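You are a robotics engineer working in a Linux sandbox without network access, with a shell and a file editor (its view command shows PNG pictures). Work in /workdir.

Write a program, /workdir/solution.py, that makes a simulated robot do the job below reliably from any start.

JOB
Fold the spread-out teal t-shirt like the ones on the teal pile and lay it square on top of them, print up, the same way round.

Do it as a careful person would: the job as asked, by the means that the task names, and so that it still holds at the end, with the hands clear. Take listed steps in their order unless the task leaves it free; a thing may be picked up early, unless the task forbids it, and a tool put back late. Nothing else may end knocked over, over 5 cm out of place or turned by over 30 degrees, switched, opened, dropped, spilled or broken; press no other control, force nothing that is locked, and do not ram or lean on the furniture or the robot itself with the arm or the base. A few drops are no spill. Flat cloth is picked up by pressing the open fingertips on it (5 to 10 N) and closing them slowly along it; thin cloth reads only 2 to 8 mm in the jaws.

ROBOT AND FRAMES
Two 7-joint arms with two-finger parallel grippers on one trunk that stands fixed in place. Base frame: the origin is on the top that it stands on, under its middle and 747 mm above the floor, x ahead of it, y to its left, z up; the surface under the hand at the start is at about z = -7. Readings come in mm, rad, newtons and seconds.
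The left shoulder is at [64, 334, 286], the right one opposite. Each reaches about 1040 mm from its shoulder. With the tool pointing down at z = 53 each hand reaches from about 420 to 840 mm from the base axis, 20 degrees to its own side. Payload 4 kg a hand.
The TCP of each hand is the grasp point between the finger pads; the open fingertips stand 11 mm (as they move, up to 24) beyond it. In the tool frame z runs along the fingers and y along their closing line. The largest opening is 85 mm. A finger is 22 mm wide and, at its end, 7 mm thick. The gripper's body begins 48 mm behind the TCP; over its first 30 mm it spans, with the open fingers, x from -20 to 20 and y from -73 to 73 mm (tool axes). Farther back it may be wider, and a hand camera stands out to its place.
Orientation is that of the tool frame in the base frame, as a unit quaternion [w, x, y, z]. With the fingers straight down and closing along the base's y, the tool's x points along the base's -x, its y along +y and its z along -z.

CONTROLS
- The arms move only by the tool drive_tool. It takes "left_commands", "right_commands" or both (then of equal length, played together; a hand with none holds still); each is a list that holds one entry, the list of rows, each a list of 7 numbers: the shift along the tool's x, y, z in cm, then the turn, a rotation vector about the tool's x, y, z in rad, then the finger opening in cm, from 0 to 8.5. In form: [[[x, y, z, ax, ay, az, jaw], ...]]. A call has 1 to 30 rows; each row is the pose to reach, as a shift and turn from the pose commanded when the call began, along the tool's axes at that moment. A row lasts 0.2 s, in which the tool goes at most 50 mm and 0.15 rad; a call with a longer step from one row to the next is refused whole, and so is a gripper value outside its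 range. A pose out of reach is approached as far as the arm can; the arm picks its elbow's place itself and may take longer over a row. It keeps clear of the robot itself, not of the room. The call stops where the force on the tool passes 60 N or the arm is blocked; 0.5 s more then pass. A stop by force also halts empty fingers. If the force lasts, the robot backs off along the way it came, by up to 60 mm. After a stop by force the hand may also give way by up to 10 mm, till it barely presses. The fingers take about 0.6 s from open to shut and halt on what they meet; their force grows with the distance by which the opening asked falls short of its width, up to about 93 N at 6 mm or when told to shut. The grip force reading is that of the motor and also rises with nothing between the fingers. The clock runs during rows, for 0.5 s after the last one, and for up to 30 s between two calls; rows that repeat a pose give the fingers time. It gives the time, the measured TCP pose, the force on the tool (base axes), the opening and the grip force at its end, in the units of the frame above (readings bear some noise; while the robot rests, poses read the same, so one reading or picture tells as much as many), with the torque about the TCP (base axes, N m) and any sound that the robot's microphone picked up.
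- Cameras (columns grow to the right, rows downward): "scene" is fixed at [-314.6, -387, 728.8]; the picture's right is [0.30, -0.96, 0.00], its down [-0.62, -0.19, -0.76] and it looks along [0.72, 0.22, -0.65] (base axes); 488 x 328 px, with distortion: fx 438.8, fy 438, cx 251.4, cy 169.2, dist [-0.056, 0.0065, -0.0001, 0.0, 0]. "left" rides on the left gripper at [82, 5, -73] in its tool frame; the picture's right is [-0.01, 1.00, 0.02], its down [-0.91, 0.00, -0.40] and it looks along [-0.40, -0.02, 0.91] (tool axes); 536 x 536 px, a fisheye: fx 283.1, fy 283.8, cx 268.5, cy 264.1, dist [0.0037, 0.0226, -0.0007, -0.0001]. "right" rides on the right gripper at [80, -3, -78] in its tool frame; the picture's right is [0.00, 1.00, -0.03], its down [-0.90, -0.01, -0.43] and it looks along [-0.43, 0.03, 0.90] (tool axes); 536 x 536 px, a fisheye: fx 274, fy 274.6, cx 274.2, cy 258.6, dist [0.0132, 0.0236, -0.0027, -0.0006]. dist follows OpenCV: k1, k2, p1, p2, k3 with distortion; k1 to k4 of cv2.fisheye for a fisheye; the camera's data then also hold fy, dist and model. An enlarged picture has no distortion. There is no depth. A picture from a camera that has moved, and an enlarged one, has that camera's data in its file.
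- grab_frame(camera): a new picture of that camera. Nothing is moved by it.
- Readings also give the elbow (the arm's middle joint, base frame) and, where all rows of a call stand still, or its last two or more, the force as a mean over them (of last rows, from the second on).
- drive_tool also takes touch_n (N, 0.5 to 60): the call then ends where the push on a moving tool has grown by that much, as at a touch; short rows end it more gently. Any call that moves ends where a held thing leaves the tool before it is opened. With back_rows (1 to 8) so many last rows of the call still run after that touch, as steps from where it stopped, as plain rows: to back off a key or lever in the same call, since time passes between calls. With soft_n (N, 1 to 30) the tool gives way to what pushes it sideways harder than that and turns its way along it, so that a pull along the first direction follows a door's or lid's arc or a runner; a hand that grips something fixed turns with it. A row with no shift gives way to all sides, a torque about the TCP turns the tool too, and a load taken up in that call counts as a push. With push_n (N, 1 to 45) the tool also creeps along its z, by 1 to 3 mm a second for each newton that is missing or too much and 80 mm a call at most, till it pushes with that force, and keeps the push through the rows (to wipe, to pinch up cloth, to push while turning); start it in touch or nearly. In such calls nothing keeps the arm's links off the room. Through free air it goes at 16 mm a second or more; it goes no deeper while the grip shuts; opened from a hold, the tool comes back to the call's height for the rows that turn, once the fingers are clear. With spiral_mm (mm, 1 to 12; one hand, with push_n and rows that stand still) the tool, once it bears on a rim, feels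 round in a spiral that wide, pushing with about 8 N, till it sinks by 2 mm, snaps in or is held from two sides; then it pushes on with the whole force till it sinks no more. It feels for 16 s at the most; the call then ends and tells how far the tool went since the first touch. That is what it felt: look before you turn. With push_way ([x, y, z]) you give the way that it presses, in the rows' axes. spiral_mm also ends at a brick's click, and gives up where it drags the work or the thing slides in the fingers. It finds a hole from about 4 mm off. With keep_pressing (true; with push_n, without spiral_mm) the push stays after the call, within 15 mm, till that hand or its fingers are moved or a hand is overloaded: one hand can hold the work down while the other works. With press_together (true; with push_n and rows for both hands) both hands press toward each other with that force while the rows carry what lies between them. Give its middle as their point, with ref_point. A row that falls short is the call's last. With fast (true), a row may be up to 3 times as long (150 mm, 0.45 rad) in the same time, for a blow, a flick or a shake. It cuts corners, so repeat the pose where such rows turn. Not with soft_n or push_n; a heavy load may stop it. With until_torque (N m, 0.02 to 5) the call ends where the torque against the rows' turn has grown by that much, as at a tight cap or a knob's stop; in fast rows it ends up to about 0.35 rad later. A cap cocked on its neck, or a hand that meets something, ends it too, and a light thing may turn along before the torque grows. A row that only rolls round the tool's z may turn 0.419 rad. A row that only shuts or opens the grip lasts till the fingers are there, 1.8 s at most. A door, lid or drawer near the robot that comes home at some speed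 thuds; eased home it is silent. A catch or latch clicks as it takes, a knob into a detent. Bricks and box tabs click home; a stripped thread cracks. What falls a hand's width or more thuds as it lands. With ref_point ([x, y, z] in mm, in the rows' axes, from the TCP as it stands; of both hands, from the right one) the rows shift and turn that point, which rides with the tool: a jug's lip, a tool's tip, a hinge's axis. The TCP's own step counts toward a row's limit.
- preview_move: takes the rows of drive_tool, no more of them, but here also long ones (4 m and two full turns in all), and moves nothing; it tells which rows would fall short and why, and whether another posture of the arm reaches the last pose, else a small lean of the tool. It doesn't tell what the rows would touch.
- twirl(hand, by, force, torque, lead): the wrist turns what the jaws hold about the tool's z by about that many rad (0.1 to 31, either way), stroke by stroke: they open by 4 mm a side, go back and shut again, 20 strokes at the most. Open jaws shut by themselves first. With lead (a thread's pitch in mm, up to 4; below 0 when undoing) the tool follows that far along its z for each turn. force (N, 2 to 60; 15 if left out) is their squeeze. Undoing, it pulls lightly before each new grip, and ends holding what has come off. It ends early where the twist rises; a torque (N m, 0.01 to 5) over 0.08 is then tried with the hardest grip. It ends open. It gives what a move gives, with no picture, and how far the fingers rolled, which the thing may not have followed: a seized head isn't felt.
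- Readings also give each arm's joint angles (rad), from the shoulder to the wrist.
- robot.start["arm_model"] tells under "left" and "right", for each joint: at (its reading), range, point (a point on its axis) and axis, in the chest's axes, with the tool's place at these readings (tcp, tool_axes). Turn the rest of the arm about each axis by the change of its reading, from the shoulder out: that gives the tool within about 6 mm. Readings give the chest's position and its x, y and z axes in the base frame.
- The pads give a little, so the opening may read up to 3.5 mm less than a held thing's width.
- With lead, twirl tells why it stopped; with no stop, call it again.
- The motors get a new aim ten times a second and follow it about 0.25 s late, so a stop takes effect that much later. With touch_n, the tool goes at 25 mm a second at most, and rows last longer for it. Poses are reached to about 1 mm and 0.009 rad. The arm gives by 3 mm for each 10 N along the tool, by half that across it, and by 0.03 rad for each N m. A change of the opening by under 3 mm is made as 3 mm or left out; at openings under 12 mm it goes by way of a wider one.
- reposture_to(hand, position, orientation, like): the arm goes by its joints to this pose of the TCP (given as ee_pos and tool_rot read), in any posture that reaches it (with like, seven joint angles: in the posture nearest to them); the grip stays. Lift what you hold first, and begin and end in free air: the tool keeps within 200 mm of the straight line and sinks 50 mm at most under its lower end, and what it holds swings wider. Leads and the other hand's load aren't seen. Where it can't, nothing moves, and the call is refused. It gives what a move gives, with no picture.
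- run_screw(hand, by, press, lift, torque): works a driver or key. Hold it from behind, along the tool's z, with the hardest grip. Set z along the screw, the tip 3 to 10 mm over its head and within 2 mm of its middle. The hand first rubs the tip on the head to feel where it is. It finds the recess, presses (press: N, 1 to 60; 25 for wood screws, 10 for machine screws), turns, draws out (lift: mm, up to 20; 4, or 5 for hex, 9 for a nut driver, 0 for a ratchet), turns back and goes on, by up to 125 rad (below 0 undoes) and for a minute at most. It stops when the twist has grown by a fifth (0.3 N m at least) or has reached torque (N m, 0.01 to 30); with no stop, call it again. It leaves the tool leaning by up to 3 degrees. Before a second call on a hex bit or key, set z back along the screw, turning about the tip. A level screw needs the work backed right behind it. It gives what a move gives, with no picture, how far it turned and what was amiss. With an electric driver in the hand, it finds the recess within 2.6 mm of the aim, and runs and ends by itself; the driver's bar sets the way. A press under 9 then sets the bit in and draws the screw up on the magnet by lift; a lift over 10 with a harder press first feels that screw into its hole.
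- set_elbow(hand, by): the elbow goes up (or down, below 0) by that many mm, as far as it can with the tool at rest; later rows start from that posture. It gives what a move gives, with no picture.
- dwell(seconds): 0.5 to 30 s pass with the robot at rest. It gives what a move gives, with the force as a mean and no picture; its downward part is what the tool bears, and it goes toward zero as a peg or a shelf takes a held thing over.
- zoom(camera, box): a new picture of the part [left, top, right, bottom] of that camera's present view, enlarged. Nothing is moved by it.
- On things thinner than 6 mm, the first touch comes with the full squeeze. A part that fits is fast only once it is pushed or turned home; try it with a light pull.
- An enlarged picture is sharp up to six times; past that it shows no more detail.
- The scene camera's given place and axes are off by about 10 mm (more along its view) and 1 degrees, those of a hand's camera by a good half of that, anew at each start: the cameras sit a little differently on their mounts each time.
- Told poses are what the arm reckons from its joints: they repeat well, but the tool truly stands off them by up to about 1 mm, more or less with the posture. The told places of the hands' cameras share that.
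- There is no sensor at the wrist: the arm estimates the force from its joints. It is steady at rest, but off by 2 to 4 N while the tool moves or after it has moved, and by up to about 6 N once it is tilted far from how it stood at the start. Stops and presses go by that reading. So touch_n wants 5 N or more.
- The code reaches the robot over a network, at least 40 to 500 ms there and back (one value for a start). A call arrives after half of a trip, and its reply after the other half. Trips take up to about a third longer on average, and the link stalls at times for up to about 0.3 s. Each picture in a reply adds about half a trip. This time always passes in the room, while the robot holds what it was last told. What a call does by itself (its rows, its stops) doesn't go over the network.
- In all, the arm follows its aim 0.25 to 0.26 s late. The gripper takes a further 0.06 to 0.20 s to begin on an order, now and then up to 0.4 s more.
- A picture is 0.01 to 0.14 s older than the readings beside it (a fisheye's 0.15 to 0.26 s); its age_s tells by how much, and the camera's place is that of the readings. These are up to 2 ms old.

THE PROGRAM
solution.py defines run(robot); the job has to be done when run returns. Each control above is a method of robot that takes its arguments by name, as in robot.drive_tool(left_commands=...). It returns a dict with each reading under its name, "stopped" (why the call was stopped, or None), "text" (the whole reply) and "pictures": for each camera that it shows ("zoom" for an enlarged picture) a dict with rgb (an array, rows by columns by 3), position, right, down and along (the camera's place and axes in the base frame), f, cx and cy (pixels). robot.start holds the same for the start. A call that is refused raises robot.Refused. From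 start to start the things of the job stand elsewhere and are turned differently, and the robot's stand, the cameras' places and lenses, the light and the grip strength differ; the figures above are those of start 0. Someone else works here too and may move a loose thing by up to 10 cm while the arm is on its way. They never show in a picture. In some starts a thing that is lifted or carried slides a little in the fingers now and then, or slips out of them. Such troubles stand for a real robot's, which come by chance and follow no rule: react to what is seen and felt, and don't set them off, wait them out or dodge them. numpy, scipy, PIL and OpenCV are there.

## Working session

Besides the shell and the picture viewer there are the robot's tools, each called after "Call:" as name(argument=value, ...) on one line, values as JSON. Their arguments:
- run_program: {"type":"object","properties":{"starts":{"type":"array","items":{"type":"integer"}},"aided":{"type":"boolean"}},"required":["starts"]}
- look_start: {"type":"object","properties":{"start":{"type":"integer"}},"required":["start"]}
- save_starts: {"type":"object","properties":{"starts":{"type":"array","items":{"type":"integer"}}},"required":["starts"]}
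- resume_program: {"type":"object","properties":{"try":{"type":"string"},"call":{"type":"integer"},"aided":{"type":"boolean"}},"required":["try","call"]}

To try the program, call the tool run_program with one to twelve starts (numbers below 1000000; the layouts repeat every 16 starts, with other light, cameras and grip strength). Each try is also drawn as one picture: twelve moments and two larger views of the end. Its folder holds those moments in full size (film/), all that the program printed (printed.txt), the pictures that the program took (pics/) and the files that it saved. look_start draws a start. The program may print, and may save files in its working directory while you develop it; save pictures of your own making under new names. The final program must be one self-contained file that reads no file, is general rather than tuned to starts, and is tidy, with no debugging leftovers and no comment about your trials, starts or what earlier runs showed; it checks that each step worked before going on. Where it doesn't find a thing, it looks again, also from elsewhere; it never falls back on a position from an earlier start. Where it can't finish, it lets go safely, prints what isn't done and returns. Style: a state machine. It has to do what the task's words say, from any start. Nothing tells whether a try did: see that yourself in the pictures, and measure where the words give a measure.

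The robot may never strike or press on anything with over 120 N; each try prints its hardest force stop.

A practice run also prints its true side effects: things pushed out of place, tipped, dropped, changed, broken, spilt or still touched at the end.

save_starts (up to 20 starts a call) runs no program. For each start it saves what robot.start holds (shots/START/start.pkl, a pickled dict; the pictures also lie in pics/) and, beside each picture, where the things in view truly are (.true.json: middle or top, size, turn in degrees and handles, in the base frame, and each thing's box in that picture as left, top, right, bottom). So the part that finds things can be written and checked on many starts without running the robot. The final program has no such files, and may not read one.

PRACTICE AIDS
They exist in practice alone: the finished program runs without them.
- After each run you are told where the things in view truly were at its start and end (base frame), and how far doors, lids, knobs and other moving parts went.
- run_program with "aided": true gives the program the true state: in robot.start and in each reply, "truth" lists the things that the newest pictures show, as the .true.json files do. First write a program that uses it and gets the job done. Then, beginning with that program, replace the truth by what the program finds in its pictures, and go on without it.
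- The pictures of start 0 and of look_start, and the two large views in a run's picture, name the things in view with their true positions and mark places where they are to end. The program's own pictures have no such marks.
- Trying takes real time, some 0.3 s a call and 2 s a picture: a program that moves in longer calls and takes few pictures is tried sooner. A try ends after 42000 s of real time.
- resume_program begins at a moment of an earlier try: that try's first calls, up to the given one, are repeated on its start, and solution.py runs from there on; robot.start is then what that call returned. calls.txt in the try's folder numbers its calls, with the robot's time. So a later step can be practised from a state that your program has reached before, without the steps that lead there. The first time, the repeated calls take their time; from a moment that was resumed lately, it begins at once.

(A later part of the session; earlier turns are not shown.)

Call:
run_program(starts=[500002,500003,500004,500005,500007,500009,500010,500011,500012,500013,500015,500016])

```text
start 500002: the program ran to its end; ended at 199 s after 95 calls; force stops 0; side effects: none; picture: runs/044_start500002/film.png
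truly, at the start (base frame, mm): teal t-shirt middle [253.0, -138.0, 2.0], its own corners (two of the hem, then the upper outer ends) [[100.0, 29.0, 2.0], [48.0, -235.0, 4.0], [298.0, -360.0, 2.0], [379.0, 50.0, 2.0]], the middle of its top edge [411.0, -170.0, 1.0], 100% lying open; folded teal t-shirt middle [204.0, -535.0, 30.0], turned -84.0 degrees; folded teal t-shirt middle [202.0, -545.0, 9.0], turned -86.0 degrees; large beaker middle [286.0, 265.0, 48.0], turned -61.0 degrees
truly, at the end (base frame, mm): teal t-shirt middle [196.0, -536.0, 54.0], its own corners (two of the hem, then the upper outer ends) [[268.0, -492.0, 44.0], [279.0, -548.0, 47.0], [222.0, -502.0, 67.0], [229.0, -554.0, 53.0]], the middle of its top edge [279.0, -525.0, 47.0], 26% lying open; folded teal t-shirt middle [204.0, -535.0, 30.0], turned -84.0 degrees; folded teal t-shirt middle [202.0, -545.0, 9.0], turned -86.0 degrees; large beaker middle [286.0, 265.0, 48.0], turned -61.0 degrees
The shirt lies folded on the pile.

start 500003: the program ran to its end; ended at 220 s after 92 calls; force stops 0; side effects: none; picture: runs/044_start500003/film.png
truly, at the start (base frame, mm): teal t-shirt middle [274.0, -64.0, -4.0], its own corners (two of the hem, then the upper outer ends) [[68.0, 30.0, -5.0], [125.0, -233.0, -2.0], [404.0, -249.0, -4.0], [316.0, 159.0, -4.0]], the middle of its top edge [431.0, -30.0, -5.0], 100% lying open; folded teal t-shirt middle [264.0, -435.0, 23.0], turned -79.0 degrees; kitchen roll middle [569.0, -601.0, 108.0], turned -107.0 degrees; folded teal t-shirt middle [263.0, -445.0, 3.0], turned -81.0 degrees
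truly, at the end (base frame, mm): teal t-shirt middle [264.0, -441.0, 46.0], its own corners (two of the hem, then the upper outer ends) [[331.0, -393.0, 44.0], [345.0, -450.0, 38.0], [296.0, -392.0, 51.0], [301.0, -453.0, 41.0]], the middle of its top edge [341.0, -424.0, 39.0], 27% lying open; folded teal t-shirt middle [264.0, -435.0, 23.0], turned -79.0 degrees; folded teal t-shirt middle [263.0, -445.0, 3.0], turned -81.0 degrees; kitchen roll middle [569.0, -601.0, 108.0], turned -107.0 degrees
The shirt lies folded on the pile.

start 500004: the program ran to its end; ended at 253 s after 106 calls; force stops 0; side effects: none; picture: runs/044_start500004/film.png
truly, at the start (base frame, mm): teal t-shirt middle [238.0, -142.0, 1.0], its own corners (two of the hem, then the upper outer ends) [[123.0, 52.0, 0.0], [18.0, -196.0, 3.0], [238.0, -369.0, 1.0], [400.0, 17.0, 1.0]], the middle of its top edge [387.0, -205.0, 0.0], 100% lying open; large beaker middle [371.0, -687.0, 47.0], turned 26.0 degrees; folded teal t-shirt middle [110.0, -519.0, 28.0], turned -98.0 degrees; folded teal t-shirt middle [105.0, -527.0, 8.0], turned -101.0 degrees
truly, at the end (base frame, mm): teal t-shirt middle [102.0, -518.0, 52.0], its own corners (two of the hem, then the upper outer ends) [[177.0, -421.0, 20.0], [166.0, -560.0, 44.0], [164.0, -501.0, 44.0], [113.0, -528.0, 44.0]], the middle of its top edge [191.0, -538.0, 41.0], 32% lying open; folded teal t-shirt middle [110.0, -519.0, 28.0], turned -98.0 degrees; folded teal t-shirt middle [105.0, -527.0, 8.0], turned -101.0 degrees; large beaker middle [371.0, -687.0, 47.0], turned 26.0 degrees
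Not done: cloth sticks out at a side

start 500005: the program ran to its end; ended at 198 s after 89 calls; force stops 0; side effects: none; picture: runs/044_start500005/film.png
truly, at the start (base frame, mm): teal t-shirt middle [245.0, -82.0, 2.0], its own corners (two of the hem, then the upper outer ends) [[30.0, -153.0, 1.0], [251.0, -308.0, 4.0], [466.0, -130.0, 3.0], [124.0, 110.0, 3.0]], the middle of its top edge [337.0, 50.0, 1.0], 100% lying open; folded teal t-shirt middle [417.0, -434.0, 30.0], turned -49.0 degrees; folded teal t-shirt middle [420.0, -443.0, 9.0], turned -51.0 degrees; kitchen roll middle [758.0, -464.0, 114.0], turned 115.0 degrees; spray bottle middle [696.0, -287.0, 134.0], turned 105.0 degrees
truly, at the end (base frame, mm): teal t-shirt middle [413.0, -434.0, 54.0], its own corners (two of the hem, then the upper outer ends) [[437.0, -360.0, 56.0], [504.0, -419.0, 42.0], [417.0, -412.0, 55.0], [465.0, -428.0, 63.0]], the middle of its top edge [474.0, -376.0, 44.0], 28% lying open; folded teal t-shirt middle [417.0, -434.0, 30.0], turned -49.0 degrees; folded teal t-shirt middle [420.0, -443.0, 9.0], turned -51.0 degrees; spray bottle middle [696.0, -287.0, 134.0], turned 105.0 degrees; kitchen roll middle [758.0, -464.0, 114.0], turned 115.0 degrees
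The shirt lies folded on the pile.

start 500007: the program ran to its end; ended at 213 s after 97 calls; force stops 0; side effects: none; picture: runs/044_start500007/film.png
truly, at the start (base frame, mm): teal t-shirt middle [282.0, -148.0, -3.0], its own corners (two of the hem, then the upper outer ends) [[122.0, 12.0, -3.0], [82.0, -255.0, -1.0], [338.0, -368.0, -2.0], [399.0, 46.0, -2.0]], the middle of its top edge [441.0, -172.0, -3.0], 100% lying open; folded teal t-shirt middle [203.0, -534.0, 25.0], turned -84.0 degrees; folded teal t-shirt middle [201.0, -543.0, 5.0], turned -87.0 degrees; large beaker middle [148.0, -831.0, 44.0], turned 11.0 degrees
truly, at the end (base frame, mm): teal t-shirt middle [201.0, -540.0, 50.0], its own corners (two of the hem, then the upper outer ends) [[262.0, -501.0, 53.0], [282.0, -542.0, 50.0], [233.0, -526.0, 52.0], [223.0, -523.0, 52.0]], the middle of its top edge [287.0, -536.0, 50.0], 26% lying open; folded teal t-shirt middle [203.0, -534.0, 25.0], turned -84.0 degrees; folded teal t-shirt middle [201.0, -543.0, 5.0], turned -87.0 degrees; large beaker middle [148.0, -831.0, 44.0], turned 11.0 degrees
The shirt lies folded on the pile.

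start 500009: the program ran to its end; ended at 245 s after 108 calls; force stops 0; side effects: none; picture: runs/044_start500009/film.png
truly, at the start (base frame, mm): teal t-shirt middle [230.0, -115.0, -6.0], its own corners (two of the hem, then the upper outer ends) [[8.0, -158.0, -6.0], [206.0, -340.0, -4.0], [443.0, -191.0, -5.0], [135.0, 91.0, -5.0]], the middle of its top edge [339.0, 4.0, -6.0], 100% lying open; folded teal t-shirt middle [335.0, -471.0, 22.0], turned -54.0 degrees; kitchen roll middle [652.0, -316.0, 107.0], turned 41.0 degrees; folded teal t-shirt middle [337.0, -480.0, 2.0], turned -57.0 degrees
truly, at the end (base frame, mm): teal t-shirt middle [330.0, -481.0, 45.0], its own corners (two of the hem, then the upper outer ends) [[377.0, -421.0, 41.0], [403.0, -467.0, 42.0], [368.0, -460.0, 43.0], [355.0, -470.0, 37.0]], the middle of its top edge [398.0, -420.0, 34.0], 31% lying open; folded teal t-shirt middle [335.0, -471.0, 22.0], turned -54.0 degrees; folded teal t-shirt middle [337.0, -480.0, 2.0], turned -57.0 degrees; kitchen roll middle [652.0, -316.0, 107.0], turned 41.0 degrees
FOLD_SIDE: the fingers did not find the table
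Not done: cloth sticks out at a side

start 500010: the program ran to its end; ended at 248 s after 107 calls; force stops 0; side effects: none; picture: runs/044_start500010/film.png
truly, at the start (base frame, mm): teal t-shirt middle [294.0, 199.0, -3.0], its own corners (two of the hem, then the upper outer ends) [[155.0, 378.0, -3.0], [83.0, 119.0, -1.0], [322.0, -26.0, -2.0], [435.0, 376.0, -2.0]], the middle of its top edge [449.0, 155.0, -3.0], 100% lying open; folded teal t-shirt middle [100.0, -168.0, 25.0], turned -102.0 degrees; folded teal t-shirt middle [95.0, -176.0, 5.0], turned -105.0 degrees
truly, at the end (base frame, mm): teal t-shirt middle [101.0, -168.0, 49.0], its own corners (two of the hem, then the upper outer ends) [[187.0, -151.0, 39.0], [137.0, -232.0, 67.0], [132.0, -175.0, 42.0], [135.0, -210.0, 51.0]], the middle of its top edge [181.0, -185.0, 44.0], 28% lying open; folded teal t-shirt middle [100.0, -168.0, 25.0], turned -102.0 degrees; folded teal t-shirt middle [95.0, -176.0, 5.0], turned -105.0 degrees
The shirt lies folded on the pile.

start 500011: the program ran to its end; ended at 213 s after 92 calls; force stops 0; side effects: none; picture: runs/044_start500011/film.png
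truly, at the start (base frame, mm): teal t-shirt middle [279.0, -6.0, 2.0], its own corners (two of the hem, then the upper outer ends) [[79.0, 100.0, 2.0], [120.0, -166.0, 4.0], [398.0, -199.0, 3.0], [334.0, 214.0, 3.0]], the middle of its top edge [439.0, 19.0, 2.0], 100% lying open; folded teal t-shirt middle [266.0, -409.0, 30.0], turned -75.0 degrees; folded teal t-shirt middle [266.0, -418.0, 10.0], turned -77.0 degrees; spray bottle middle [567.0, -590.0, 135.0], turned 94.0 degrees
truly, at the end (base frame, mm): teal t-shirt middle [255.0, -414.0, 54.0], its own corners (two of the hem, then the upper outer ends) [[316.0, -376.0, 48.0], [325.0, -417.0, 53.0], [291.0, -396.0, 56.0], [299.0, -416.0, 51.0]], the middle of its top edge [344.0, -391.0, 43.0], 29% lying open; folded teal t-shirt middle [266.0, -409.0, 30.0], turned -75.0 degrees; folded teal t-shirt middle [266.0, -418.0, 10.0], turned -77.0 degrees; spray bottle middle [567.0, -590.0, 135.0], turned 94.0 degrees
The shirt lies folded on the pile.

start 500012: the program ran to its end; ended at 192 s after 92 calls; force stops 0; side effects: none; picture: runs/044_start500012/film.png
truly, at the start (base frame, mm): teal t-shirt middle [276.0, -145.0, -4.0], its own corners (two of the hem, then the upper outer ends) [[64.0, -224.0, -4.0], [289.0, -371.0, -2.0], [499.0, -187.0, -3.0], [149.0, 42.0, -3.0]], the middle of its top edge [364.0, -11.0, -4.0], 100% lying open; folded teal t-shirt middle [414.0, -492.0, 24.0], turned -55.0 degrees; folded teal t-shirt middle [417.0, -501.0, 4.0], turned -57.0 degrees; spray bottle middle [728.0, -321.0, 129.0], turned 85.0 degrees
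truly, at the end (base frame, mm): teal t-shirt middle [416.0, -491.0, 47.0], its own corners (two of the hem, then the upper outer ends) [[454.0, -432.0, 51.0], [474.0, -464.0, 52.0], [430.0, -453.0, 49.0], [478.0, -486.0, 53.0]], the middle of its top edge [480.0, -442.0, 41.0], 27% lying open; folded teal t-shirt middle [414.0, -492.0, 24.0], turned -55.0 degrees; folded teal t-shirt middle [417.0, -501.0, 4.0], turned -57.0 degrees; spray bottle middle [728.0, -321.0, 129.0], turned 85.0 degrees
The shirt lies folded on the pile.

start 500013: the program ran to its end; ended at 204 s after 92 calls; force stops 0; side effects: none; picture: runs/044_start500013/film.png
truly, at the start (base frame, mm): teal t-shirt middle [296.0, -75.0, -5.0], its own corners (two of the hem, then the upper outer ends) [[91.0, 21.0, -5.0], [144.0, -243.0, -3.0], [423.0, -263.0, -4.0], [341.0, 147.0, -4.0]], the middle of its top edge [454.0, -44.0, -5.0], 100% lying open; spray bottle middle [606.0, -508.0, 128.0], turned 168.0 degrees; folded teal t-shirt middle [242.0, -472.0, 23.0], turned -84.0 degrees; folded teal t-shirt middle [239.0, -481.0, 3.0], turned -87.0 degrees
truly, at the end (base frame, mm): teal t-shirt middle [232.0, -477.0, 46.0], its own corners (two of the hem, then the upper outer ends) [[307.0, -435.0, 44.0], [307.0, -513.0, 50.0], [282.0, -458.0, 47.0], [263.0, -506.0, 42.0]], the middle of its top edge [320.0, -462.0, 43.0], 28% lying open; spray bottle middle [606.0, -508.0, 128.0], turned 168.0 degrees
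Not done: cloth sticks out at a side

start 500015: the program ran to its end; ended at 197 s after 90 calls; force stops 0; side effects: none; picture: runs/044_start500015/film.png
truly, at the start (base frame, mm): teal t-shirt middle [246.0, -94.0, -1.0], its own corners (two of the hem, then the upper outer ends) [[90.0, 70.0, -2.0], [44.0, -195.0, 1.0], [297.0, -315.0, -1.0], [368.0, 97.0, -1.0]], the middle of its top edge [405.0, -122.0, -2.0], 100% lying open; folded teal t-shirt middle [248.0, -488.0, 26.0], turned -78.0 degrees; folded teal t-shirt middle [247.0, -498.0, 6.0], turned -81.0 degrees; large beaker middle [452.0, 374.0, 45.0], turned -103.0 degrees
truly, at the end (base frame, mm): teal t-shirt middle [238.0, -491.0, 49.0], its own corners (two of the hem, then the upper outer ends) [[311.0, -438.0, 41.0], [318.0, -515.0, 42.0], [269.0, -444.0, 53.0], [266.0, -504.0, 43.0]], the middle of its top edge [325.0, -474.0, 38.0], 29% lying open; folded teal t-shirt middle [248.0, -488.0, 26.0], turned -78.0 degrees; folded teal t-shirt middle [247.0, -498.0, 6.0], turned -81.0 degrees; large beaker middle [452.0, 374.0, 45.0], turned -103.0 degrees
The shirt lies folded on the pile.

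start 500016: the program ran to its end; ended at 229 s after 92 calls; force stops 0; side effects: none; picture: runs/044_start500016/film.png
truly, at the start (base frame, mm): teal t-shirt middle [250.0, -95.0, -4.0], its own corners (two of the hem, then the upper outer ends) [[103.0, 78.0, -5.0], [42.0, -184.0, -2.0], [288.0, -318.0, -4.0], [383.0, 89.0, -4.0]], the middle of its top edge [407.0, -131.0, -5.0], 100% lying open; folded teal t-shirt middle [221.0, -523.0, 23.0], turned -83.0 degrees; folded teal t-shirt middle [219.0, -533.0, 3.0], turned -85.0 degrees
truly, at the end (base frame, mm): teal t-shirt middle [211.0, -525.0, 47.0], its own corners (two of the hem, then the upper outer ends) [[263.0, -470.0, 58.0], [294.0, -558.0, 46.0], [247.0, -499.0, 47.0], [250.0, -551.0, 44.0]], the middle of its top edge [297.0, -507.0, 47.0], 28% lying open; folded teal t-shirt middle [221.0, -523.0, 23.0], turned -83.0 degrees; folded teal t-shirt middle [219.0, -533.0, 3.0], turned -85.0 degrees
The shirt lies folded on the pile.
```

```bash
cd /workdir && python3 dev/judge.py runs/044*
```

```text
500002 L 2 first +1 63 65 68 > 73 73 75 | 66 71 68 end [-94, 93, -82, 82] flame shift [  7. -12.] turn 2 dz 26
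500003 L 3 first +1 70 69 71 > 84 79 78 | 59 65 68 end [-89, 94, -87, 81] flame shift [ 10. -19.] turn 2 dz 22
500004 L 4 first +1 75 74 73 > 92 88 82 | 57 66 70 end [-99, 93, -96, 103] flame shift [ 11. -17.] turn -1 dz 28
500005 L 5 first -1 70 68 73 > 80 81 81 | 66 67 67 end [-87, 96, -82, 88] flame shift [11. -5.] turn 0 dz 29
500007 L 7 first +1 74 70 70 > 96 85 74 | 47 57 68 end [-87, 102, -87, 75] flame shift [ 10. -22.] turn 2 dz 28
500009 L 9 first +1 62 68 70 > 75 75 74 | 75 80 83 end [-93, 93, -99, 90] flame shift [ 9. -2.] turn 2 dz 26
500010 L 10 first -1 76 73 73 > 81 81 81 | 59 66 70 end [-86, 98, -96, 87] flame shift [ 8. -3.] turn -2 dz 23
500011 L 11 first +1 65 67 69 > 62 68 72 | 79 74 69 end [-101, 95, -82, 89] flame shift [  6. -11.] turn -1 dz 26
500012 L 12 first -1 66 68 73 > 70 73 77 | 64 65 65 end [-85, 92, -82, 86] flame shift [12. -1.] turn -2 dz 31
500013 L 13 first +1 66 66 70 > 74 71 72 | 81 81 78 end [-96, 97, -96, 81] flame shift [ 5. -5.] turn 2 dz 24
500015 L 15 first +1 65 66 68 > 74 74 74 | 71 74 70 end [-91, 92, -85, 84] flame shift [  8. -11.] turn -1 dz 29
500016 L 0 first +1 68 66 69 > 72 70 72 | 80 81 81 end [-96, 93, -91, 89] flame shift [ 3. -1.] turn 1 dz 27
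```

View /workdir/pics/m.png

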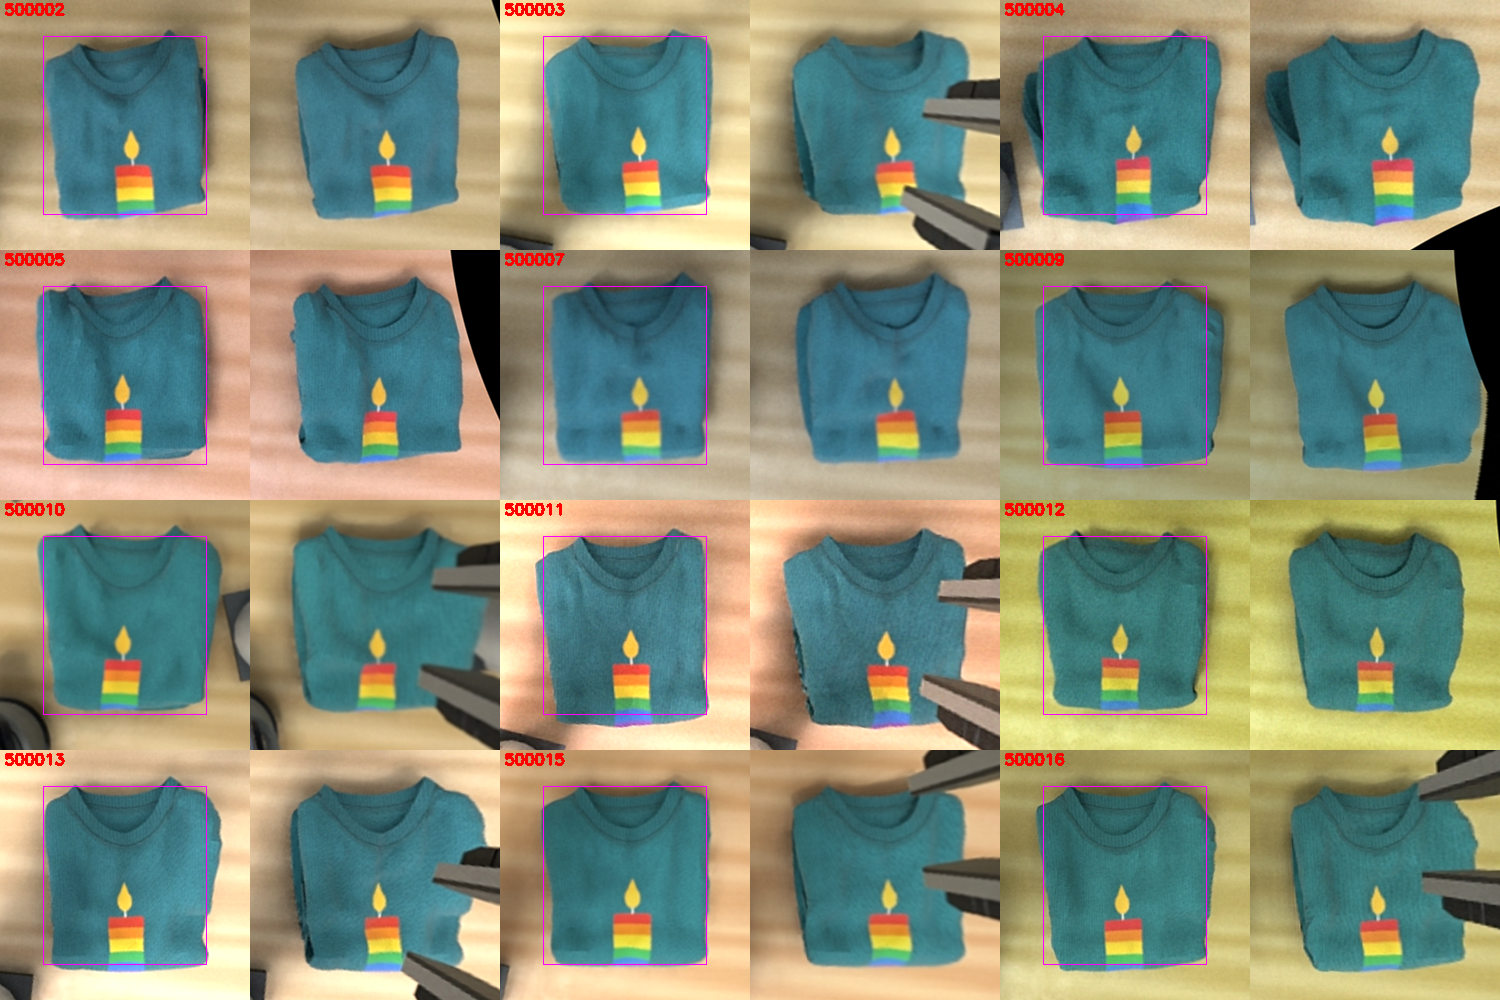

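```bash
cd /workdir && ls src dev runs | head -150 && cat solution.py
```

```text
dev:
al.py
bx.py
cam.py
e1.py
e10.py
e11.py
e2.py
e3.py
e4.py
e5.py
e6.py
e7.py
e8.py
e9.py
ed.py
fake.py
faults.py
final_v1.py
final_v2.py
final_v3.py
final_v4.py
fl.py
fresh.py
hooks.py
judge.py
judge_big.py
judge_mid.py
lg.sh
lib.py
mk.sh
mkstarts.py
mont.py
outline.py
p1.py
pr.py
pr2.py
pr3.py
pr4.py
probe.py
pw.py
pw2.py
q2.py
r1.py
replay.py
sf.py
sf2.py
sheet.py
shift.py
sig.py
sl.py
sl2.py
st.py
starts.py
strips.py
v1.py
v2.py
v3.py
v4.py
ws.py
x.py
x2.py

runs:
002_start1
003_start11
004_start11
005_start11
006_start11
007_start11
008_start11
009_start11
010_start11
012_start0
012_start11
012_start5
013_start1
013_start10
013_start12
013_start13
013_start14
013_start2
013_start3
013_start4
013_start6
013_start7
013_start8
013_start9
014_start0
014_start1
014_start10
014_start11
014_start12
014_start14
014_start2
014_start3
014_start4
014_start5
014_start6
014_start9
015_start0
015_start1
015_start10
015_start11
015_start12
015_start14
015_start2
015_start3
015_start4
015_start5
015_start6
015_start9
016_start10
016_start20
016_start26
016_start4
017_start16
017_start17
017_start18
017_start19
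017_start20
017_start21
017_start23
017_start24
017_start25
017_start26
017_start28
017_start31
018_start28
018_start32
018_start33
018_start34
018_start36
018_start38
018_start40
018_start41
018_start42
018_start43
018_start45
018_start46
019_start18
019_start24
019_start28
019_start32
019_start33
019_start34
019_start36
019_start38
019_start41
019_start42
"""Fold the spread-out teal t-shirt and lay it on the teal pile.

The shirt stays print up throughout. For each fold both hands pinch the fold
line, lift it until the cloth hangs, and lay it down so that the loose part
trails underneath: first the two sides, then the lower half, which is laid
straight onto the pile.

Lengths are in mm and angles in rad, in the base frame. A hand's pose is
[x, y, z, heading, pitch, tilt]: the place of its fingertips, the direction of
its camera side, and how far its body leans that way and to the left of it. On
a garment, s runs from the hem to the collar and t to the left of that.
"""
from contextlib import suppress
from dataclasses import dataclass
from enum import Enum, auto
from itertools import product

import cv2
import numpy as np
from scipy.optimize import least_squares
from scipy.spatial import ConvexHull
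from scipy.spatial.transform import Rotation
from scipy.stats import siegelslopes

HANDS = ("left", "right")
UP = np.array([0.0, 0.0, 1.0])
TIP = 23.0              # nearly shut fingertips beyond the TCP
OPEN = 85.0
ROW_TIME = 0.2
MAX_ROWS = 30
PRESS_N = 7.0
EMPTY_JAWS = 0.8        # a smaller opening holds no cloth
RELEASE_JAWS = 24.0
SIDE_JAWS = 26.0        # the width of cloth that a pinch gathers for a side fold
STACK_JAWS = 54.0       # and for the last fold, where it has to reach the layer below
STACK_INSET = 15.0      # that pinch's distance from the strip's edge
STACK_SKEW = 0.018      # the hands stand this far off square to the strip, for its halves to hang in line
SECOND_LAYER = 3.0      # a pinch of two layers is at least this much thicker than a pinch of one
PAT_HEIGHT = 19.0       # of the fingertips over the pile, patting the shirt on it
PAT_SPOTS = ((18, 0), (-22, 0), (-64, 46), (-64, -46), (-64, 0))
# How far a side's fold line lies within the pile's width, at hem and shoulder; the fold rolls out by about that.
FIRST_FOLD_INSETS = np.array([14.0, 11.0])
SECOND_FOLD_INSETS = np.array([21.0, 12.0])
FIRST_FOLD_DRAG = 45.0  # how far a fold is drawn outward to pull its flap straight
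SECOND_FOLD_DRAG = 5.0
BULGE = 20.0            # how high a folded edge may stand
MAX_STICK_OUT = 15.0
MAX_MISMATCH = 25.0
MAX_THICKNESS = 42.0
MAX_FOLDS = 3           # tries at one side
MAX_REGRIPS = 2
MAX_REPEATS = 4         # setbacks of one kind
MAX_SETBACKS = 9
LOOK_HEIGHT = 340.0
PILE_LOOK_HEIGHT = 250.0
FARTHEST = 520.0        # garments that both arms can work on lie no farther ahead
HOVER = 90.0            # height from which the hands come down to the cloth
TALL_THINGS = 290.0     # other things on the table end below this
LOW_MARGIN = 110.0      # below that, how far the arms may stray beyond the cloth
HIGH_MARGIN = 95.0      # and anywhere, beyond the cloth and their own bases
MAX_PLANS = 16          # to try for one fold
WORK_GAPS = (10.0, 18.0, 30.0, 45.0)    # clearances to try within the robot while it holds cloth
ROUTE_GAP = 40.0        # and while it doesn't

# Half the outline (s, t) of a t-shirt from hem to neck; it is scaled to the one in view.
HALF_SHIRT = np.array([(0, 136), (211, 137), (192, 175), (266, 221), (326, 115),
                       (353, 57), (363, 47), (351, 28), (349, 0)], float)
SHIRT = np.vstack([HALF_SHIRT, HALF_SHIRT[-2::-1] * [1, -1]])
SHIRT_LENGTH = SHIRT[:, 0].max()
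FLAME_S = 243.0         # the flame of the printed candle


class Trouble(Exception):
    """A step can't go on as planned."""


# ---------------------------------------------------------------- geometry

def wrap(angle):
    return (angle + np.pi) % (2 * np.pi) - np.pi


def unit(angle):
    return np.array([np.cos(angle), np.sin(angle)])


def bearing(vector):
    return np.arctan2(vector[..., 1], vector[..., 0])


def norm(vectors):
    return np.linalg.norm(vectors, axis=-1)


def excess(values):
    return np.maximum(values, 0.0)


@dataclass
class Frame:
    """A garment's own (s, t) coordinates on the table."""
    origin: np.ndarray
    heading: float

    @property
    def axes(self):
        return np.array([unit(self.heading), unit(self.heading + np.pi / 2)])

    def to_base(self, st):
        return self.origin + np.asarray(st, float) @ self.axes

    def to_local(self, xy):
        return (np.asarray(xy, float) - self.origin) @ self.axes.T


def hand_pose(place, z, heading, lean=(0, 0)):
    """A pose whose lean is given as a level vector in the base frame."""
    return np.r_[place, z, heading, Frame(np.zeros(2), heading).to_local(lean)]


def tool_frames(poses):
    """TCP positions and tool axes (as columns) of hand poses."""
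    poses = np.atleast_2d(poses)
    axes = Rotation.from_euler("ZXY", poses[:, [3, 5, 4]] * [1, -1, 1]).as_matrix() * [1, -1, -1]
    return poses[:, :3] - TIP * axes[:, :, 2], axes


def pose_of(tcp, quaternion):
    axes = Rotation.from_quat(np.roll(quaternion, -1)).as_matrix()
    heading, tilt, pitch = Rotation.from_matrix(axes * [1, -1, -1]).as_euler("ZXY")
    return np.r_[tcp + TIP * axes[:, 2], heading, pitch, -tilt]


def drawn_back(poses, distance):
    """The poses moved back along their own fingers."""
    poses = np.array(poses)
    poses[:, :3] -= distance * tool_frames(poses)[1][:, :, 2]
    return poses


def carried_along(poses, old, new):
    """The poses moved with a frame."""
    poses = np.array(poses)
    poses[..., :2] = new.to_base(old.to_local(poses[..., :2]))
    poses[..., 3] += wrap(new.heading - old.heading)
    return poses


# ---------------------------------------------------------------- seeing

def camera_frame(picture, error):
    """A camera's place and axes (as rows), corrected by a shift and a turn in its own axes."""
    axes = np.array([picture["right"], picture["down"], picture["along"]], float)
    return picture["position"] + error[:3] @ axes, Rotation.from_rotvec(error[3:]).as_matrix() @ axes


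def pixels_of(picture, rays):
    """Columns and rows of rays given in camera axes, and which of them are in the picture."""
    off_axis = norm(rays[..., :2]) + 1e-9
    angle = np.arctan2(off_axis, rays[..., 2])
    if picture["model"] == "fisheye":
        radius, terms = angle, picture["dist"]
    else:
        radius, terms = np.tan(np.minimum(angle, 1.0)), picture["dist"][:2]
    radius = radius * (1 + sum(k * radius ** (2 * n + 2) for n, k in enumerate(terms)))
    columns = picture["cx"] + picture["f"] * radius * rays[..., 0] / off_axis
    rows = picture["cy"] + picture["fy"] * radius * rays[..., 1] / off_axis
    height, width = picture["rgb"].shape[:2]
    seen = (angle < 1.02) & (columns > 1) & (columns < width - 2) & (rows > 1) & (rows < height - 2)
    return columns.astype(np.float32), rows.astype(np.float32), seen


def signed_distance(points, polygon):
    """Distance of points from a closed polygon, signed by the side of the nearest edge."""
    edges = np.roll(polygon, -1, axis=0) - polygon
    offsets = points[:, None] - polygon
    share = np.clip((offsets * edges).sum(2) / (edges ** 2).sum(1), 0, 1)
    offsets = offsets - share[..., None] * edges
    nearest = norm(offsets).argmin(1)
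    offset, edge = offsets[np.arange(len(points)), nearest], edges[nearest]
    return norm(offset) * np.sign(edge[:, 0] * offset[:, 1] - edge[:, 1] * offset[:, 0])


@dataclass
class Patch:
    """A connected piece of teal cloth."""
    outline: np.ndarray
    area: float
    whole: bool
    flame: Frame | None     # at the print's flame, heading for the collar

    @property
    def middle(self):
        return np.array(cv2.minEnclosingCircle(self.outline.astype(np.float32))[0])

    @property
    def is_long(self):
        """Whether it is longer than a shirt that is folded in half."""
        return 2 * norm(self.outline - self.middle).max() > 0.83 * SHIRT_LENGTH


class TopView:
    """A picture redrawn as a map of one level plane."""

    def __init__(self, picture, error, middle, height, radius=330.0, step=1.5):
        self.picture, self.height, self.step = picture, height, step
        ticks = np.arange(-radius, radius, step)
        self.xy = np.dstack(np.meshgrid(middle[0] + ticks, middle[1] + ticks))
        self.place, self.axes = camera_frame(picture, error)
        columns, rows, self.seen = pixels_of(picture, self.rays(self.xy))
        rgb = cv2.GaussianBlur(picture["rgb"].astype(np.float32), (0, 0), 0.8)
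        self.rgb = cv2.remap(rgb, columns, rows, cv2.INTER_LINEAR)
        red, green, blue = cv2.split(self.rgb)
        cool = np.minimum(green, blue)
        tealness = (cool - red) / (cool + red + 12)
        self.teal = self.seen & (tealness > 0.12)
        self.warm = self.seen & (tealness < -0.06)
        self.yellow = self.warm & (green > 0.62 * red) & (green > 1.25 * blue)

    def rays(self, xy):
        """Rays, in camera axes, to points of the plane."""
        return (xy - self.place[:2]) @ self.axes[:, :2].T + (self.height - self.place[2]) * self.axes[:, 2]

    def grown(self, mask, by):
        """A mask grown by a distance, or shrunk where that is negative."""
        size = 2 * round(abs(by) / self.step) + 1
        disc = cv2.getStructuringElement(cv2.MORPH_ELLIPSE, (size, size))
        return (cv2.dilate if by > 0 else cv2.erode)(mask.astype(np.uint8), disc) > 0

    def filled(self, outline):
        corners = np.round((outline - self.xy[0, 0]) / self.step).astype(np.int32)
        return cv2.fillPoly(np.zeros(self.teal.shape, np.uint8), [corners], 1) > 0

    def flames(self):
        """The printed candle flames: yellow spots amid teal, each above its warm-coloured candle."""
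        count, labels, stats, _ = cv2.connectedComponentsWithStats(self.yellow.astype(np.uint8))
        found = []
        for label in range(1, count):
            if not 50 < stats[label, cv2.CC_STAT_AREA] * self.step ** 2 < 700:
                continue
            spot = labels == label
            middle = self.xy[spot].mean(0)
            distance = norm(self.xy - middle)
            candle = self.warm & (distance > 18) & (distance < 42)
            ring = self.grown(spot, 8) & ~self.grown(spot, 4)
            if self.teal[ring].mean() < 0.6 or candle.sum() * self.step ** 2 < 250:
                continue
            flame = Frame(middle, bearing(middle - self.xy[candle].mean(0)))
            long, wide = flame.to_local(self.xy[spot]).std(0)
            if wide < min(long, 6.5):
                found.append(flame)
        return found

    def patches(self):
        """The pieces of teal cloth in view, largest first."""
        cloth = self.grown(self.grown(self.teal, -3), 4.5)
        rim = self.grown(np.pad(~self.seen[1:-1, 1:-1], 1, constant_values=True), 3)
        flames, found = self.flames(), []
        for contour in cv2.findContours(cloth.astype(np.uint8), cv2.RETR_EXTERNAL, cv2.CHAIN_APPROX_NONE)[0]:
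            area = cv2.contourArea(contour) * self.step ** 2
            if area < 2500:
                continue
            columns, rows = contour[:, 0].T
            outline = self.xy[rows, columns]
            hull = cv2.convexHull(outline.astype(np.float32))
            own = [f for f in flames if cv2.pointPolygonTest(hull, tuple(f.origin), False) > 0]
            found.append(Patch(outline, area, not rim[rows, columns].any(), own[0] if own else None))
        return sorted(found, key=lambda patch: -patch.area)

    def garments(self):
        """The patches that show the print."""
        return [patch for patch in self.patches() if patch.flame and patch.area > 12000]

    def shirt(self):
        for patch in self.garments():
            if patch.is_long:
                return patch
        raise Trouble("the shirt is not in view")

    def flame_near(self, spot):
        flames = [flame for flame in self.flames() if norm(flame.origin - spot) < 160]
        return min(flames, key=lambda flame: norm(flame.origin - spot), default=None)

    def shows_candle(self, flame):
        """Whether enough of a flame's candle is in the picture to tell its heading."""
        return self.seen[norm(self.xy - flame.to_base([-25, 0])) < 28].all()

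    def differs_from(self, patch):
        """Whether this patch's print shows elsewhere, or cloth outside its outline, or bare table inside it."""
        flame = self.flame_near(patch.flame.origin)
        if flame and norm(flame.origin - patch.flame.origin) > 18:
            return True
        foot, above = self.place[:2], self.place[2] - self.height
        inside = self.filled(patch.outline)
        hidden = inside | self.filled(foot + (patch.outline - foot) * above / (above - BULGE))
        outer = self.grown(hidden, 28) & ~self.grown(hidden, 12)
        inner = self.grown(inside, -14) & ~self.grown(inside, -30)
        steep = norm(self.xy - foot) < 2.2 * above
        bright = self.rgb[..., 0] > 1.5 * np.median(self.rgb[self.teal, 0]) if self.teal.any() else True
        wrong = steep & ((outer & self.teal) | (inner & self.warm & bright))
        return wrong.sum() * self.step ** 2 > 500


def calibrate(sightings, height):
    """The camera's mounting error and the cloth's height, from several views of the flat shirt."""
    rays = [view.rays(patch.outline[::6]) for view, patch in sightings]
    flame = sightings[0][1].flame
    spread = np.r_[[5.0] * 3, [0.008] * 3, 8.0, 200.0, 200.0, 1.0, 0.2, 0.2]

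    def residuals(guess):
        values = guess * spread
        frame = Frame(flame.origin + values[7:9], flame.heading + values[9])
        misses = [4 * guess]
        for (view, _), own in zip(sightings, rays):
            place, axes = camera_frame(view.picture, values[:6])
< truncated lines 467-1062 >
...in()
        self.arms.travel(self.planner.relax([pairs[best]], WORK_GAPS[1])[0][0])
        self.arms.settle()
        self.view = self.snap(spot, self.cloth_z + (4 if any(self.folds.values()) else 0))
        return self.view

    def survey_pile(self):
        """Find the pile's height from two views of its print, and its outline from straight above."""
        aside = 130 * unit(bearing(self.shirt_at - self.pile_at))
        views = [self.look(self.pile_at, PILE_LOOK_HEIGHT, offset=offset) for offset in (aside, (0, 0))]
        flames = [view.flame_near(self.pile_at) for view in views]
        if not all(flames):
            raise Trouble("no print shows on the pile")
        flame = crossing(views, [found.origin for found in flames])
        patches = TopView(views[1].picture, self.camera_error, flame, flame[2] - 10, 250.0).patches()
        patches = [patch for patch in patches if patch.whole and norm(patch.middle - flame[:2]) < 90]
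        if not patches or not 8 < flame[2] - self.cloth_z < 150:
            raise Trouble("the two views of the pile don't agree")
        return measure_pile(patches[0], Frame(flame[:2], flames[1].heading), flame[2])

    def fence_in(self, places):
        """Add places to those that the arms may work at."""
        self.places = np.vstack([self.places, places])
        self.planner.work_around(self.places)

    # Handling

    def approach(self, sketches, opening, steady):
        """Go above the start of the easiest path that the arms can follow, and return that path."""
        for path in self.planner.plans(sketches, steady):
            self.arms.travel(path[0], jaws=opening)
            self.arms.raise_elbows(60)
            if self.arms.can_follow(path[1:]):
                return path
        raise Trouble("the arms can't reach this fold")

    def take_hold(self, path):
        """Pinch the cloth at the start of the path."""
        self.arms.follow([drawn_back(path[1], 22 if self.table is None else 13)], speed=170)
        if not self.arms.press(PRESS_N + min(len(self.setbacks), 2)):
            raise Trouble("the fingers did not find the table")
        if self.table is None:
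            path[:, :, 2] += self.note_table()
        view = self.snap(self.arms.poses[1, :2], self.cloth_z + 3)
        if view.differs_from(self.shirt.patch) and not self.shirt_confirmed:
            raise Trouble("the shirt has moved")
        self.pinch()

    def pinch(self):
        self.arms.shut()
        if not self.arms.holding().all():
            raise Trouble("the cloth was not caught")

    def catch_second_layer(self):
        """Where a hand holds only the top layer, spread its pleat again and pinch anew on the spot."""
        for _ in range(MAX_REGRIPS):
            thin = self.arms.read("gripper_width") < np.percentile(self.pleats, 30) + SECOND_LAYER
            if not thin.any():
                return
            self.arms.follow([self.arms.poses] * 2, jaws=STACK_JAWS * thin)
            self.pinch()

    def note_table(self):
        """Tie the heights that were seen to the table that is felt; returns their change."""
        self.table = (self.arms.measured()[:, 2] - 10 * np.sin(norm(self.arms.poses[:, 4:]))).mean() - 2
        change = self.table + 2 - self.cloth_z
        self.cloth_z += change
        self.pile.top += change
        self.camera_error[:3] += change * self.view.axes[:, 2]
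        return change

    def carry(self, waypoints, speed):
        self.arms.persist(waypoints, speed)
        if not self.arms.holding().all():
            raise Trouble("the cloth slipped out of the fingers")

    def put_down(self):
        """Lower whatever is held onto what is below it, let go and lift the hands clear."""
        poses, floor = self.arms.poses.copy(), self.cloth_z
        if self.arms.holding().any():
            self.on_pile = self.pile is not None and norm(poses[:, :2].mean(0) - self.pile_at) < 130
            floor = self.pile.top if self.on_pile else floor
            poses[:, 2] = np.minimum(poses[:, 2], floor + 40)
            with suppress(*self.troubles):
                self.arms.follow([poses], speed=80)
        if poses[:, 2].min() < floor + HOVER or not self.arms.jaws.all():
            self.arms.let_go(drawn_back(self.arms.poses, HOVER))

    # States

    def search(self):
        """Find the shirt and the pile by their prints, looking wherever a camera shows teal."""
        pictures = {camera: self.picture(camera) for camera in ("scene", *HANDS)}
        hints = {camera: TopView(picture, np.zeros(6), (300, 0), 0.0, 800.0, 4.0).patches()
                 for camera, picture in pictures.items()}
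        near = sorted(hints["left"] + hints["right"], key=lambda patch: -patch.area)
        near = [patch for patch in near if patch.area > 4000 and patch.middle[0] < FARTHEST]
        self.planner.work_around(np.vstack([self.places, self.planner.bases, 0.8 * self.arms.poses[:, :2]]
                                           + [patch.outline for patch in near]))
        spots = [patch.middle for patch in near + hints["scene"] if patch.middle[0] < FARTHEST]
        spots += [np.array([FARTHEST / 2, y]) for y in (-150, -450, 150, 450)]
        visited = []
        while self.shirt_at is None or self.pile_at is None:
            if not spots:
                raise Trouble("the shirt was not found" if self.shirt_at is None else "the pile was not found")
            spot = spots.pop(0)
            known = [place for place in (self.shirt_at, self.pile_at) if place is not None]
            if any(norm(spot - p) < 25 for p in visited) or any(norm(spot - p) < 230 for p in known):
                continue
            visited.append(spot)
            with suppress(*self.troubles):
                for patch in self.look(spot, LOOK_HEIGHT).garments():
                    if patch.is_long and norm(patch.middle - spot) < 150:
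                        self.shirt_at = patch.middle
                    elif patch.whole and not patch.is_long:
                        self.pile_at = patch.middle
                    else:
                        spots.insert(0, patch.middle)
        return self.next_look()

    def calibrate(self):
        """Learn how the right hand's camera sits, from views of the flat shirt from opposite sides."""
        middle, self.shirt_at = self.shirt_at, None
        outward = bearing(middle - self.planner.bases[1])
        roll = np.copysign(1.3, self.arms.poses[1, 3] - outward)
        sightings = []
        for turn, shift, lower in ((roll, 30, 0), (roll, -130, 0), (-roll, -50, 30)):
            view = self.look(middle, LOOK_HEIGHT - lower, [turn], shift * unit(outward))
            sightings.append((view, view.shirt()))
        error, height, scale, misfit = calibrate(sightings, self.cloth_z)
        if misfit > 4 + len(self.setbacks):
            raise Trouble("the views of the shirt don't agree")
        self.camera_error, self.cloth_z, self.scale, self.shirt_at = error, height, scale, middle
        self.places = sightings[-1][1].outline
        return self.next_look()

    def measure_pile(self):
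        try:
            self.pile = self.survey_pile()
        finally:
            self.pile_at = None if self.pile is None else self.pile.frame.origin
        self.fence_in(self.pile.surroundings)
        return self.next_look()

    def inspect(self):
        """Look at the shirt and decide what it needs next."""
        spot, self.shirt_at = self.shirt_at, None
        for higher in (0, 30, 60):
            patch = self.look(spot, LOOK_HEIGHT + higher).shirt()
            if patch.whole and norm(patch.middle - spot) < 110:
                break
            spot = patch.middle
        self.arms.untwist()
        self.shirt_confirmed = self.shirt is not None and norm(patch.middle - self.shirt.patch.middle) < 5
        self.shirt, self.shirt_at = Shirt(patch, self.scale), patch.middle
        self.fence_in(self.shirt.frame.to_base(SHIRT * self.scale * [1, 0.8]))
        self.open_sides = self.shirt.sides_beyond(self.pile.size[1])
        if self.shirt.collar - self.shirt.hem < 0.8 * SHIRT_LENGTH * self.scale[0]:
            raise Trouble("the shirt lies crumpled")
        if any(self.folds[side] >= MAX_FOLDS for side in self.open_sides):
            raise Trouble("a side won't stay folded")
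        return State.FOLD_SIDE if self.open_sides else State.LIFT

    def fold_side(self):
        """Fold one side, sleeve and all, under the body."""
        shirt, frame = self.shirt, self.shirt.frame
        along = np.array([shirt.hem + 25, shirt.collar - 48])
        across = self.pile.size[1] / 2 - FIRST_FOLD_INSETS
        if len(self.open_sides) == 2:
            # The first fold can be drawn taut, and takes the shirt away from the nearer arm's base.
            base = min(self.planner.bases, key=lambda base: norm(base - self.shirt_at))
            away = unit(bearing(self.shirt_at - base)) @ frame.axes[1]
            side = self.first_side = 1 if away > 0 else -1
            drag = FIRST_FOLD_DRAG + abs(away) * np.clip(335 - norm(base - self.shirt_at), 0, 60)
            self.fence_in(frame.to_base(SHIRT * self.scale * [1, 0.5] + [0, side * drag]))
        else:
            # The second one makes up for most of what the first came out too wide or too narrow.
            side, drag = self.open_sides[0], SECOND_FOLD_DRAG
            surplus = np.interp(along, shirt.stations, shirt.reach(-side)) - across
            across = self.pile.size[1] / 2 - SECOND_FOLD_INSETS - 0.7 * np.clip(surplus, -8, 8)
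        across = np.minimum(across, np.interp(along, shirt.stations, shirt.reach(side)) - SIDE_JAWS / 2)
        flap = SHIRT[:, 1].max() * self.scale[1] - across[1] - 3
        pinches = np.c_[along, side * across]
        path = self.approach([side_fold_path(frame, side, pinches[::order], flap, drag, self.cloth_z - 2, turns)
                              for order, *turns in product((1, -1), (0, np.pi), (0, np.pi))], SIDE_JAWS, 15.0)
        self.take_hold(path)
        self.folds[side] += 1
        self.pleats += list(self.arms.read("gripper_width"))
        # The hands rest at each station, so that the sleeve settles instead of swinging back out.
        # Even after a slip the rest of the path is the tidiest way down; the next look tells how it went.
        for station in path[2:-1]:
            with suppress(Trouble):
                self.arms.persist(station[None], 120)
        self.arms.let_go(path[-1])
        return State.INSPECT

    def lift(self):
        """Lift the strip by its middle, so that it hangs in half, and bring it over the pile."""
        shirt, pile = self.shirt, self.pile
        left, right = shirt.reach(1), shirt.reach(-1)
        slope, offset = siegelslopes((left - right) / 2, shirt.stations)
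        middle = (shirt.hem + shirt.collar) / 2 + 7
        strip = Frame(shirt.frame.to_base([middle, offset + slope * middle]), shirt.frame.heading + slope + STACK_SKEW)
        spread = max(np.interp(middle, shirt.stations, left + right) / 2 - STACK_INSET, 48)
        length = shirt.collar - middle - STACK_JAWS / 2
        # The side that was folded first has its sleeve outermost, and spreads a little more.
        target = Frame(pile.frame.to_base([pile.size[0] / 2 + 4 - length, -2 * self.first_side]), pile.frame.heading)
        self.path = self.approach([stacking_path(strip, spread, length + 4, self.table, target, pile.top + 5,
                                                 self.planner.bases, turns)
                                   for turns in product((0, np.pi), repeat=2)], STACK_JAWS, 40.0)
        self.take_hold(self.path)
        self.catch_second_layer()
        self.carry(self.path[2:OVER_PILE + 1], 140)
        return State.LAY

    def lay(self):
        """See that the pile is where it was, or follow it, and lay the shirt on it."""
        pile, path = self.pile, self.path[OVER_PILE:]
        for station in (OVER_PILE, OVER_PILE - 1, OVER_PILE - 2):
            if station < OVER_PILE:
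                self.carry(self.path[[station]], 140)
            view = self.snap(self.pile_at, pile.top)
            flame = view.flame_near(self.pile_at)
            if flame:
                break
        else:
            self.pile = self.pile_at = None
            raise Trouble("the pile is out of sight")
        if norm(pile.frame.to_local(flame.origin) - pile.flame.origin) > 12:
            frame = pile.frame_with(flame, view.shows_candle(flame))
            moved = carried_along(path, pile.frame, frame)
            pile.frame, self.pile_at = frame, frame.origin
            self.fence_in(pile.surroundings)
            path = next(filter(self.arms.can_follow, self.planner.plans([moved], 40.0)), None)
            if path is None:
                raise Trouble("the pile has moved out of reach")
        self.carry(path[:-1], 100)
        self.on_pile = True
        self.arms.let_go(path[-1])
        return State.SMOOTH

    def smooth(self):
        """See that the print lies on top, and pat the shirt flat."""
        if not self.look(self.pile_at, PILE_LOOK_HEIGHT).flame_near(self.pile_at):
            raise Trouble("no print shows on the pile")
        path = self.approach([patting_path(self.pile.frame, self.pile.top + PAT_HEIGHT, self.arms.poses[0], turn)
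                              for turn in (0, np.pi)], RELEASE_JAWS, 0.0)
        self.patted = True
        self.arms.persist(path[1:], 80)
        return State.VERIFY

    def verify(self):
        """Measure the pile again: it should be higher, and otherwise the same."""
        old, new = self.pile, self.survey_pile()
        overhang = abs(old.frame.to_local(new.frame.to_base(new.outline))).max(0) - old.size / 2
        faults = {"the shirt is not on the pile": new.top - old.top < 8,
                  "the shirt does not lie flat": new.top - old.top > MAX_THICKNESS,
                  "the shirt is not square on the pile": abs(wrap(new.frame.heading - old.frame.heading)) > 0.2,
                  "the shirt overhangs the pile": overhang[0] > MAX_MISMATCH,
                  "cloth sticks out at a side": overhang[1] > MAX_STICK_OUT,
                  "the collar is not in the middle": norm(new.flame.origin - old.flame.origin) > MAX_MISMATCH}
        found = [fault for fault, is_there in faults.items() if is_there]
        print("Not done: " + "; ".join(found) if found else "The shirt lies folded on the pile.")
        return State.DONE

    def recover(self):
        self.put_down()
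        if self.on_pile:
            return State.VERIFY if self.patted else State.SMOOTH
        return self.next_look()

    def give_up(self):
        with suppress(*self.troubles):
            self.put_down()
        left = "shown to lie neatly" if self.on_pile else "folded and laid" if self.open_sides else "laid"
        print(f"Not done: the shirt is not {left} on the pile ({self.setbacks[-1]}).")
        return State.DONE


def run(robot):
    Job(robot).run()
```

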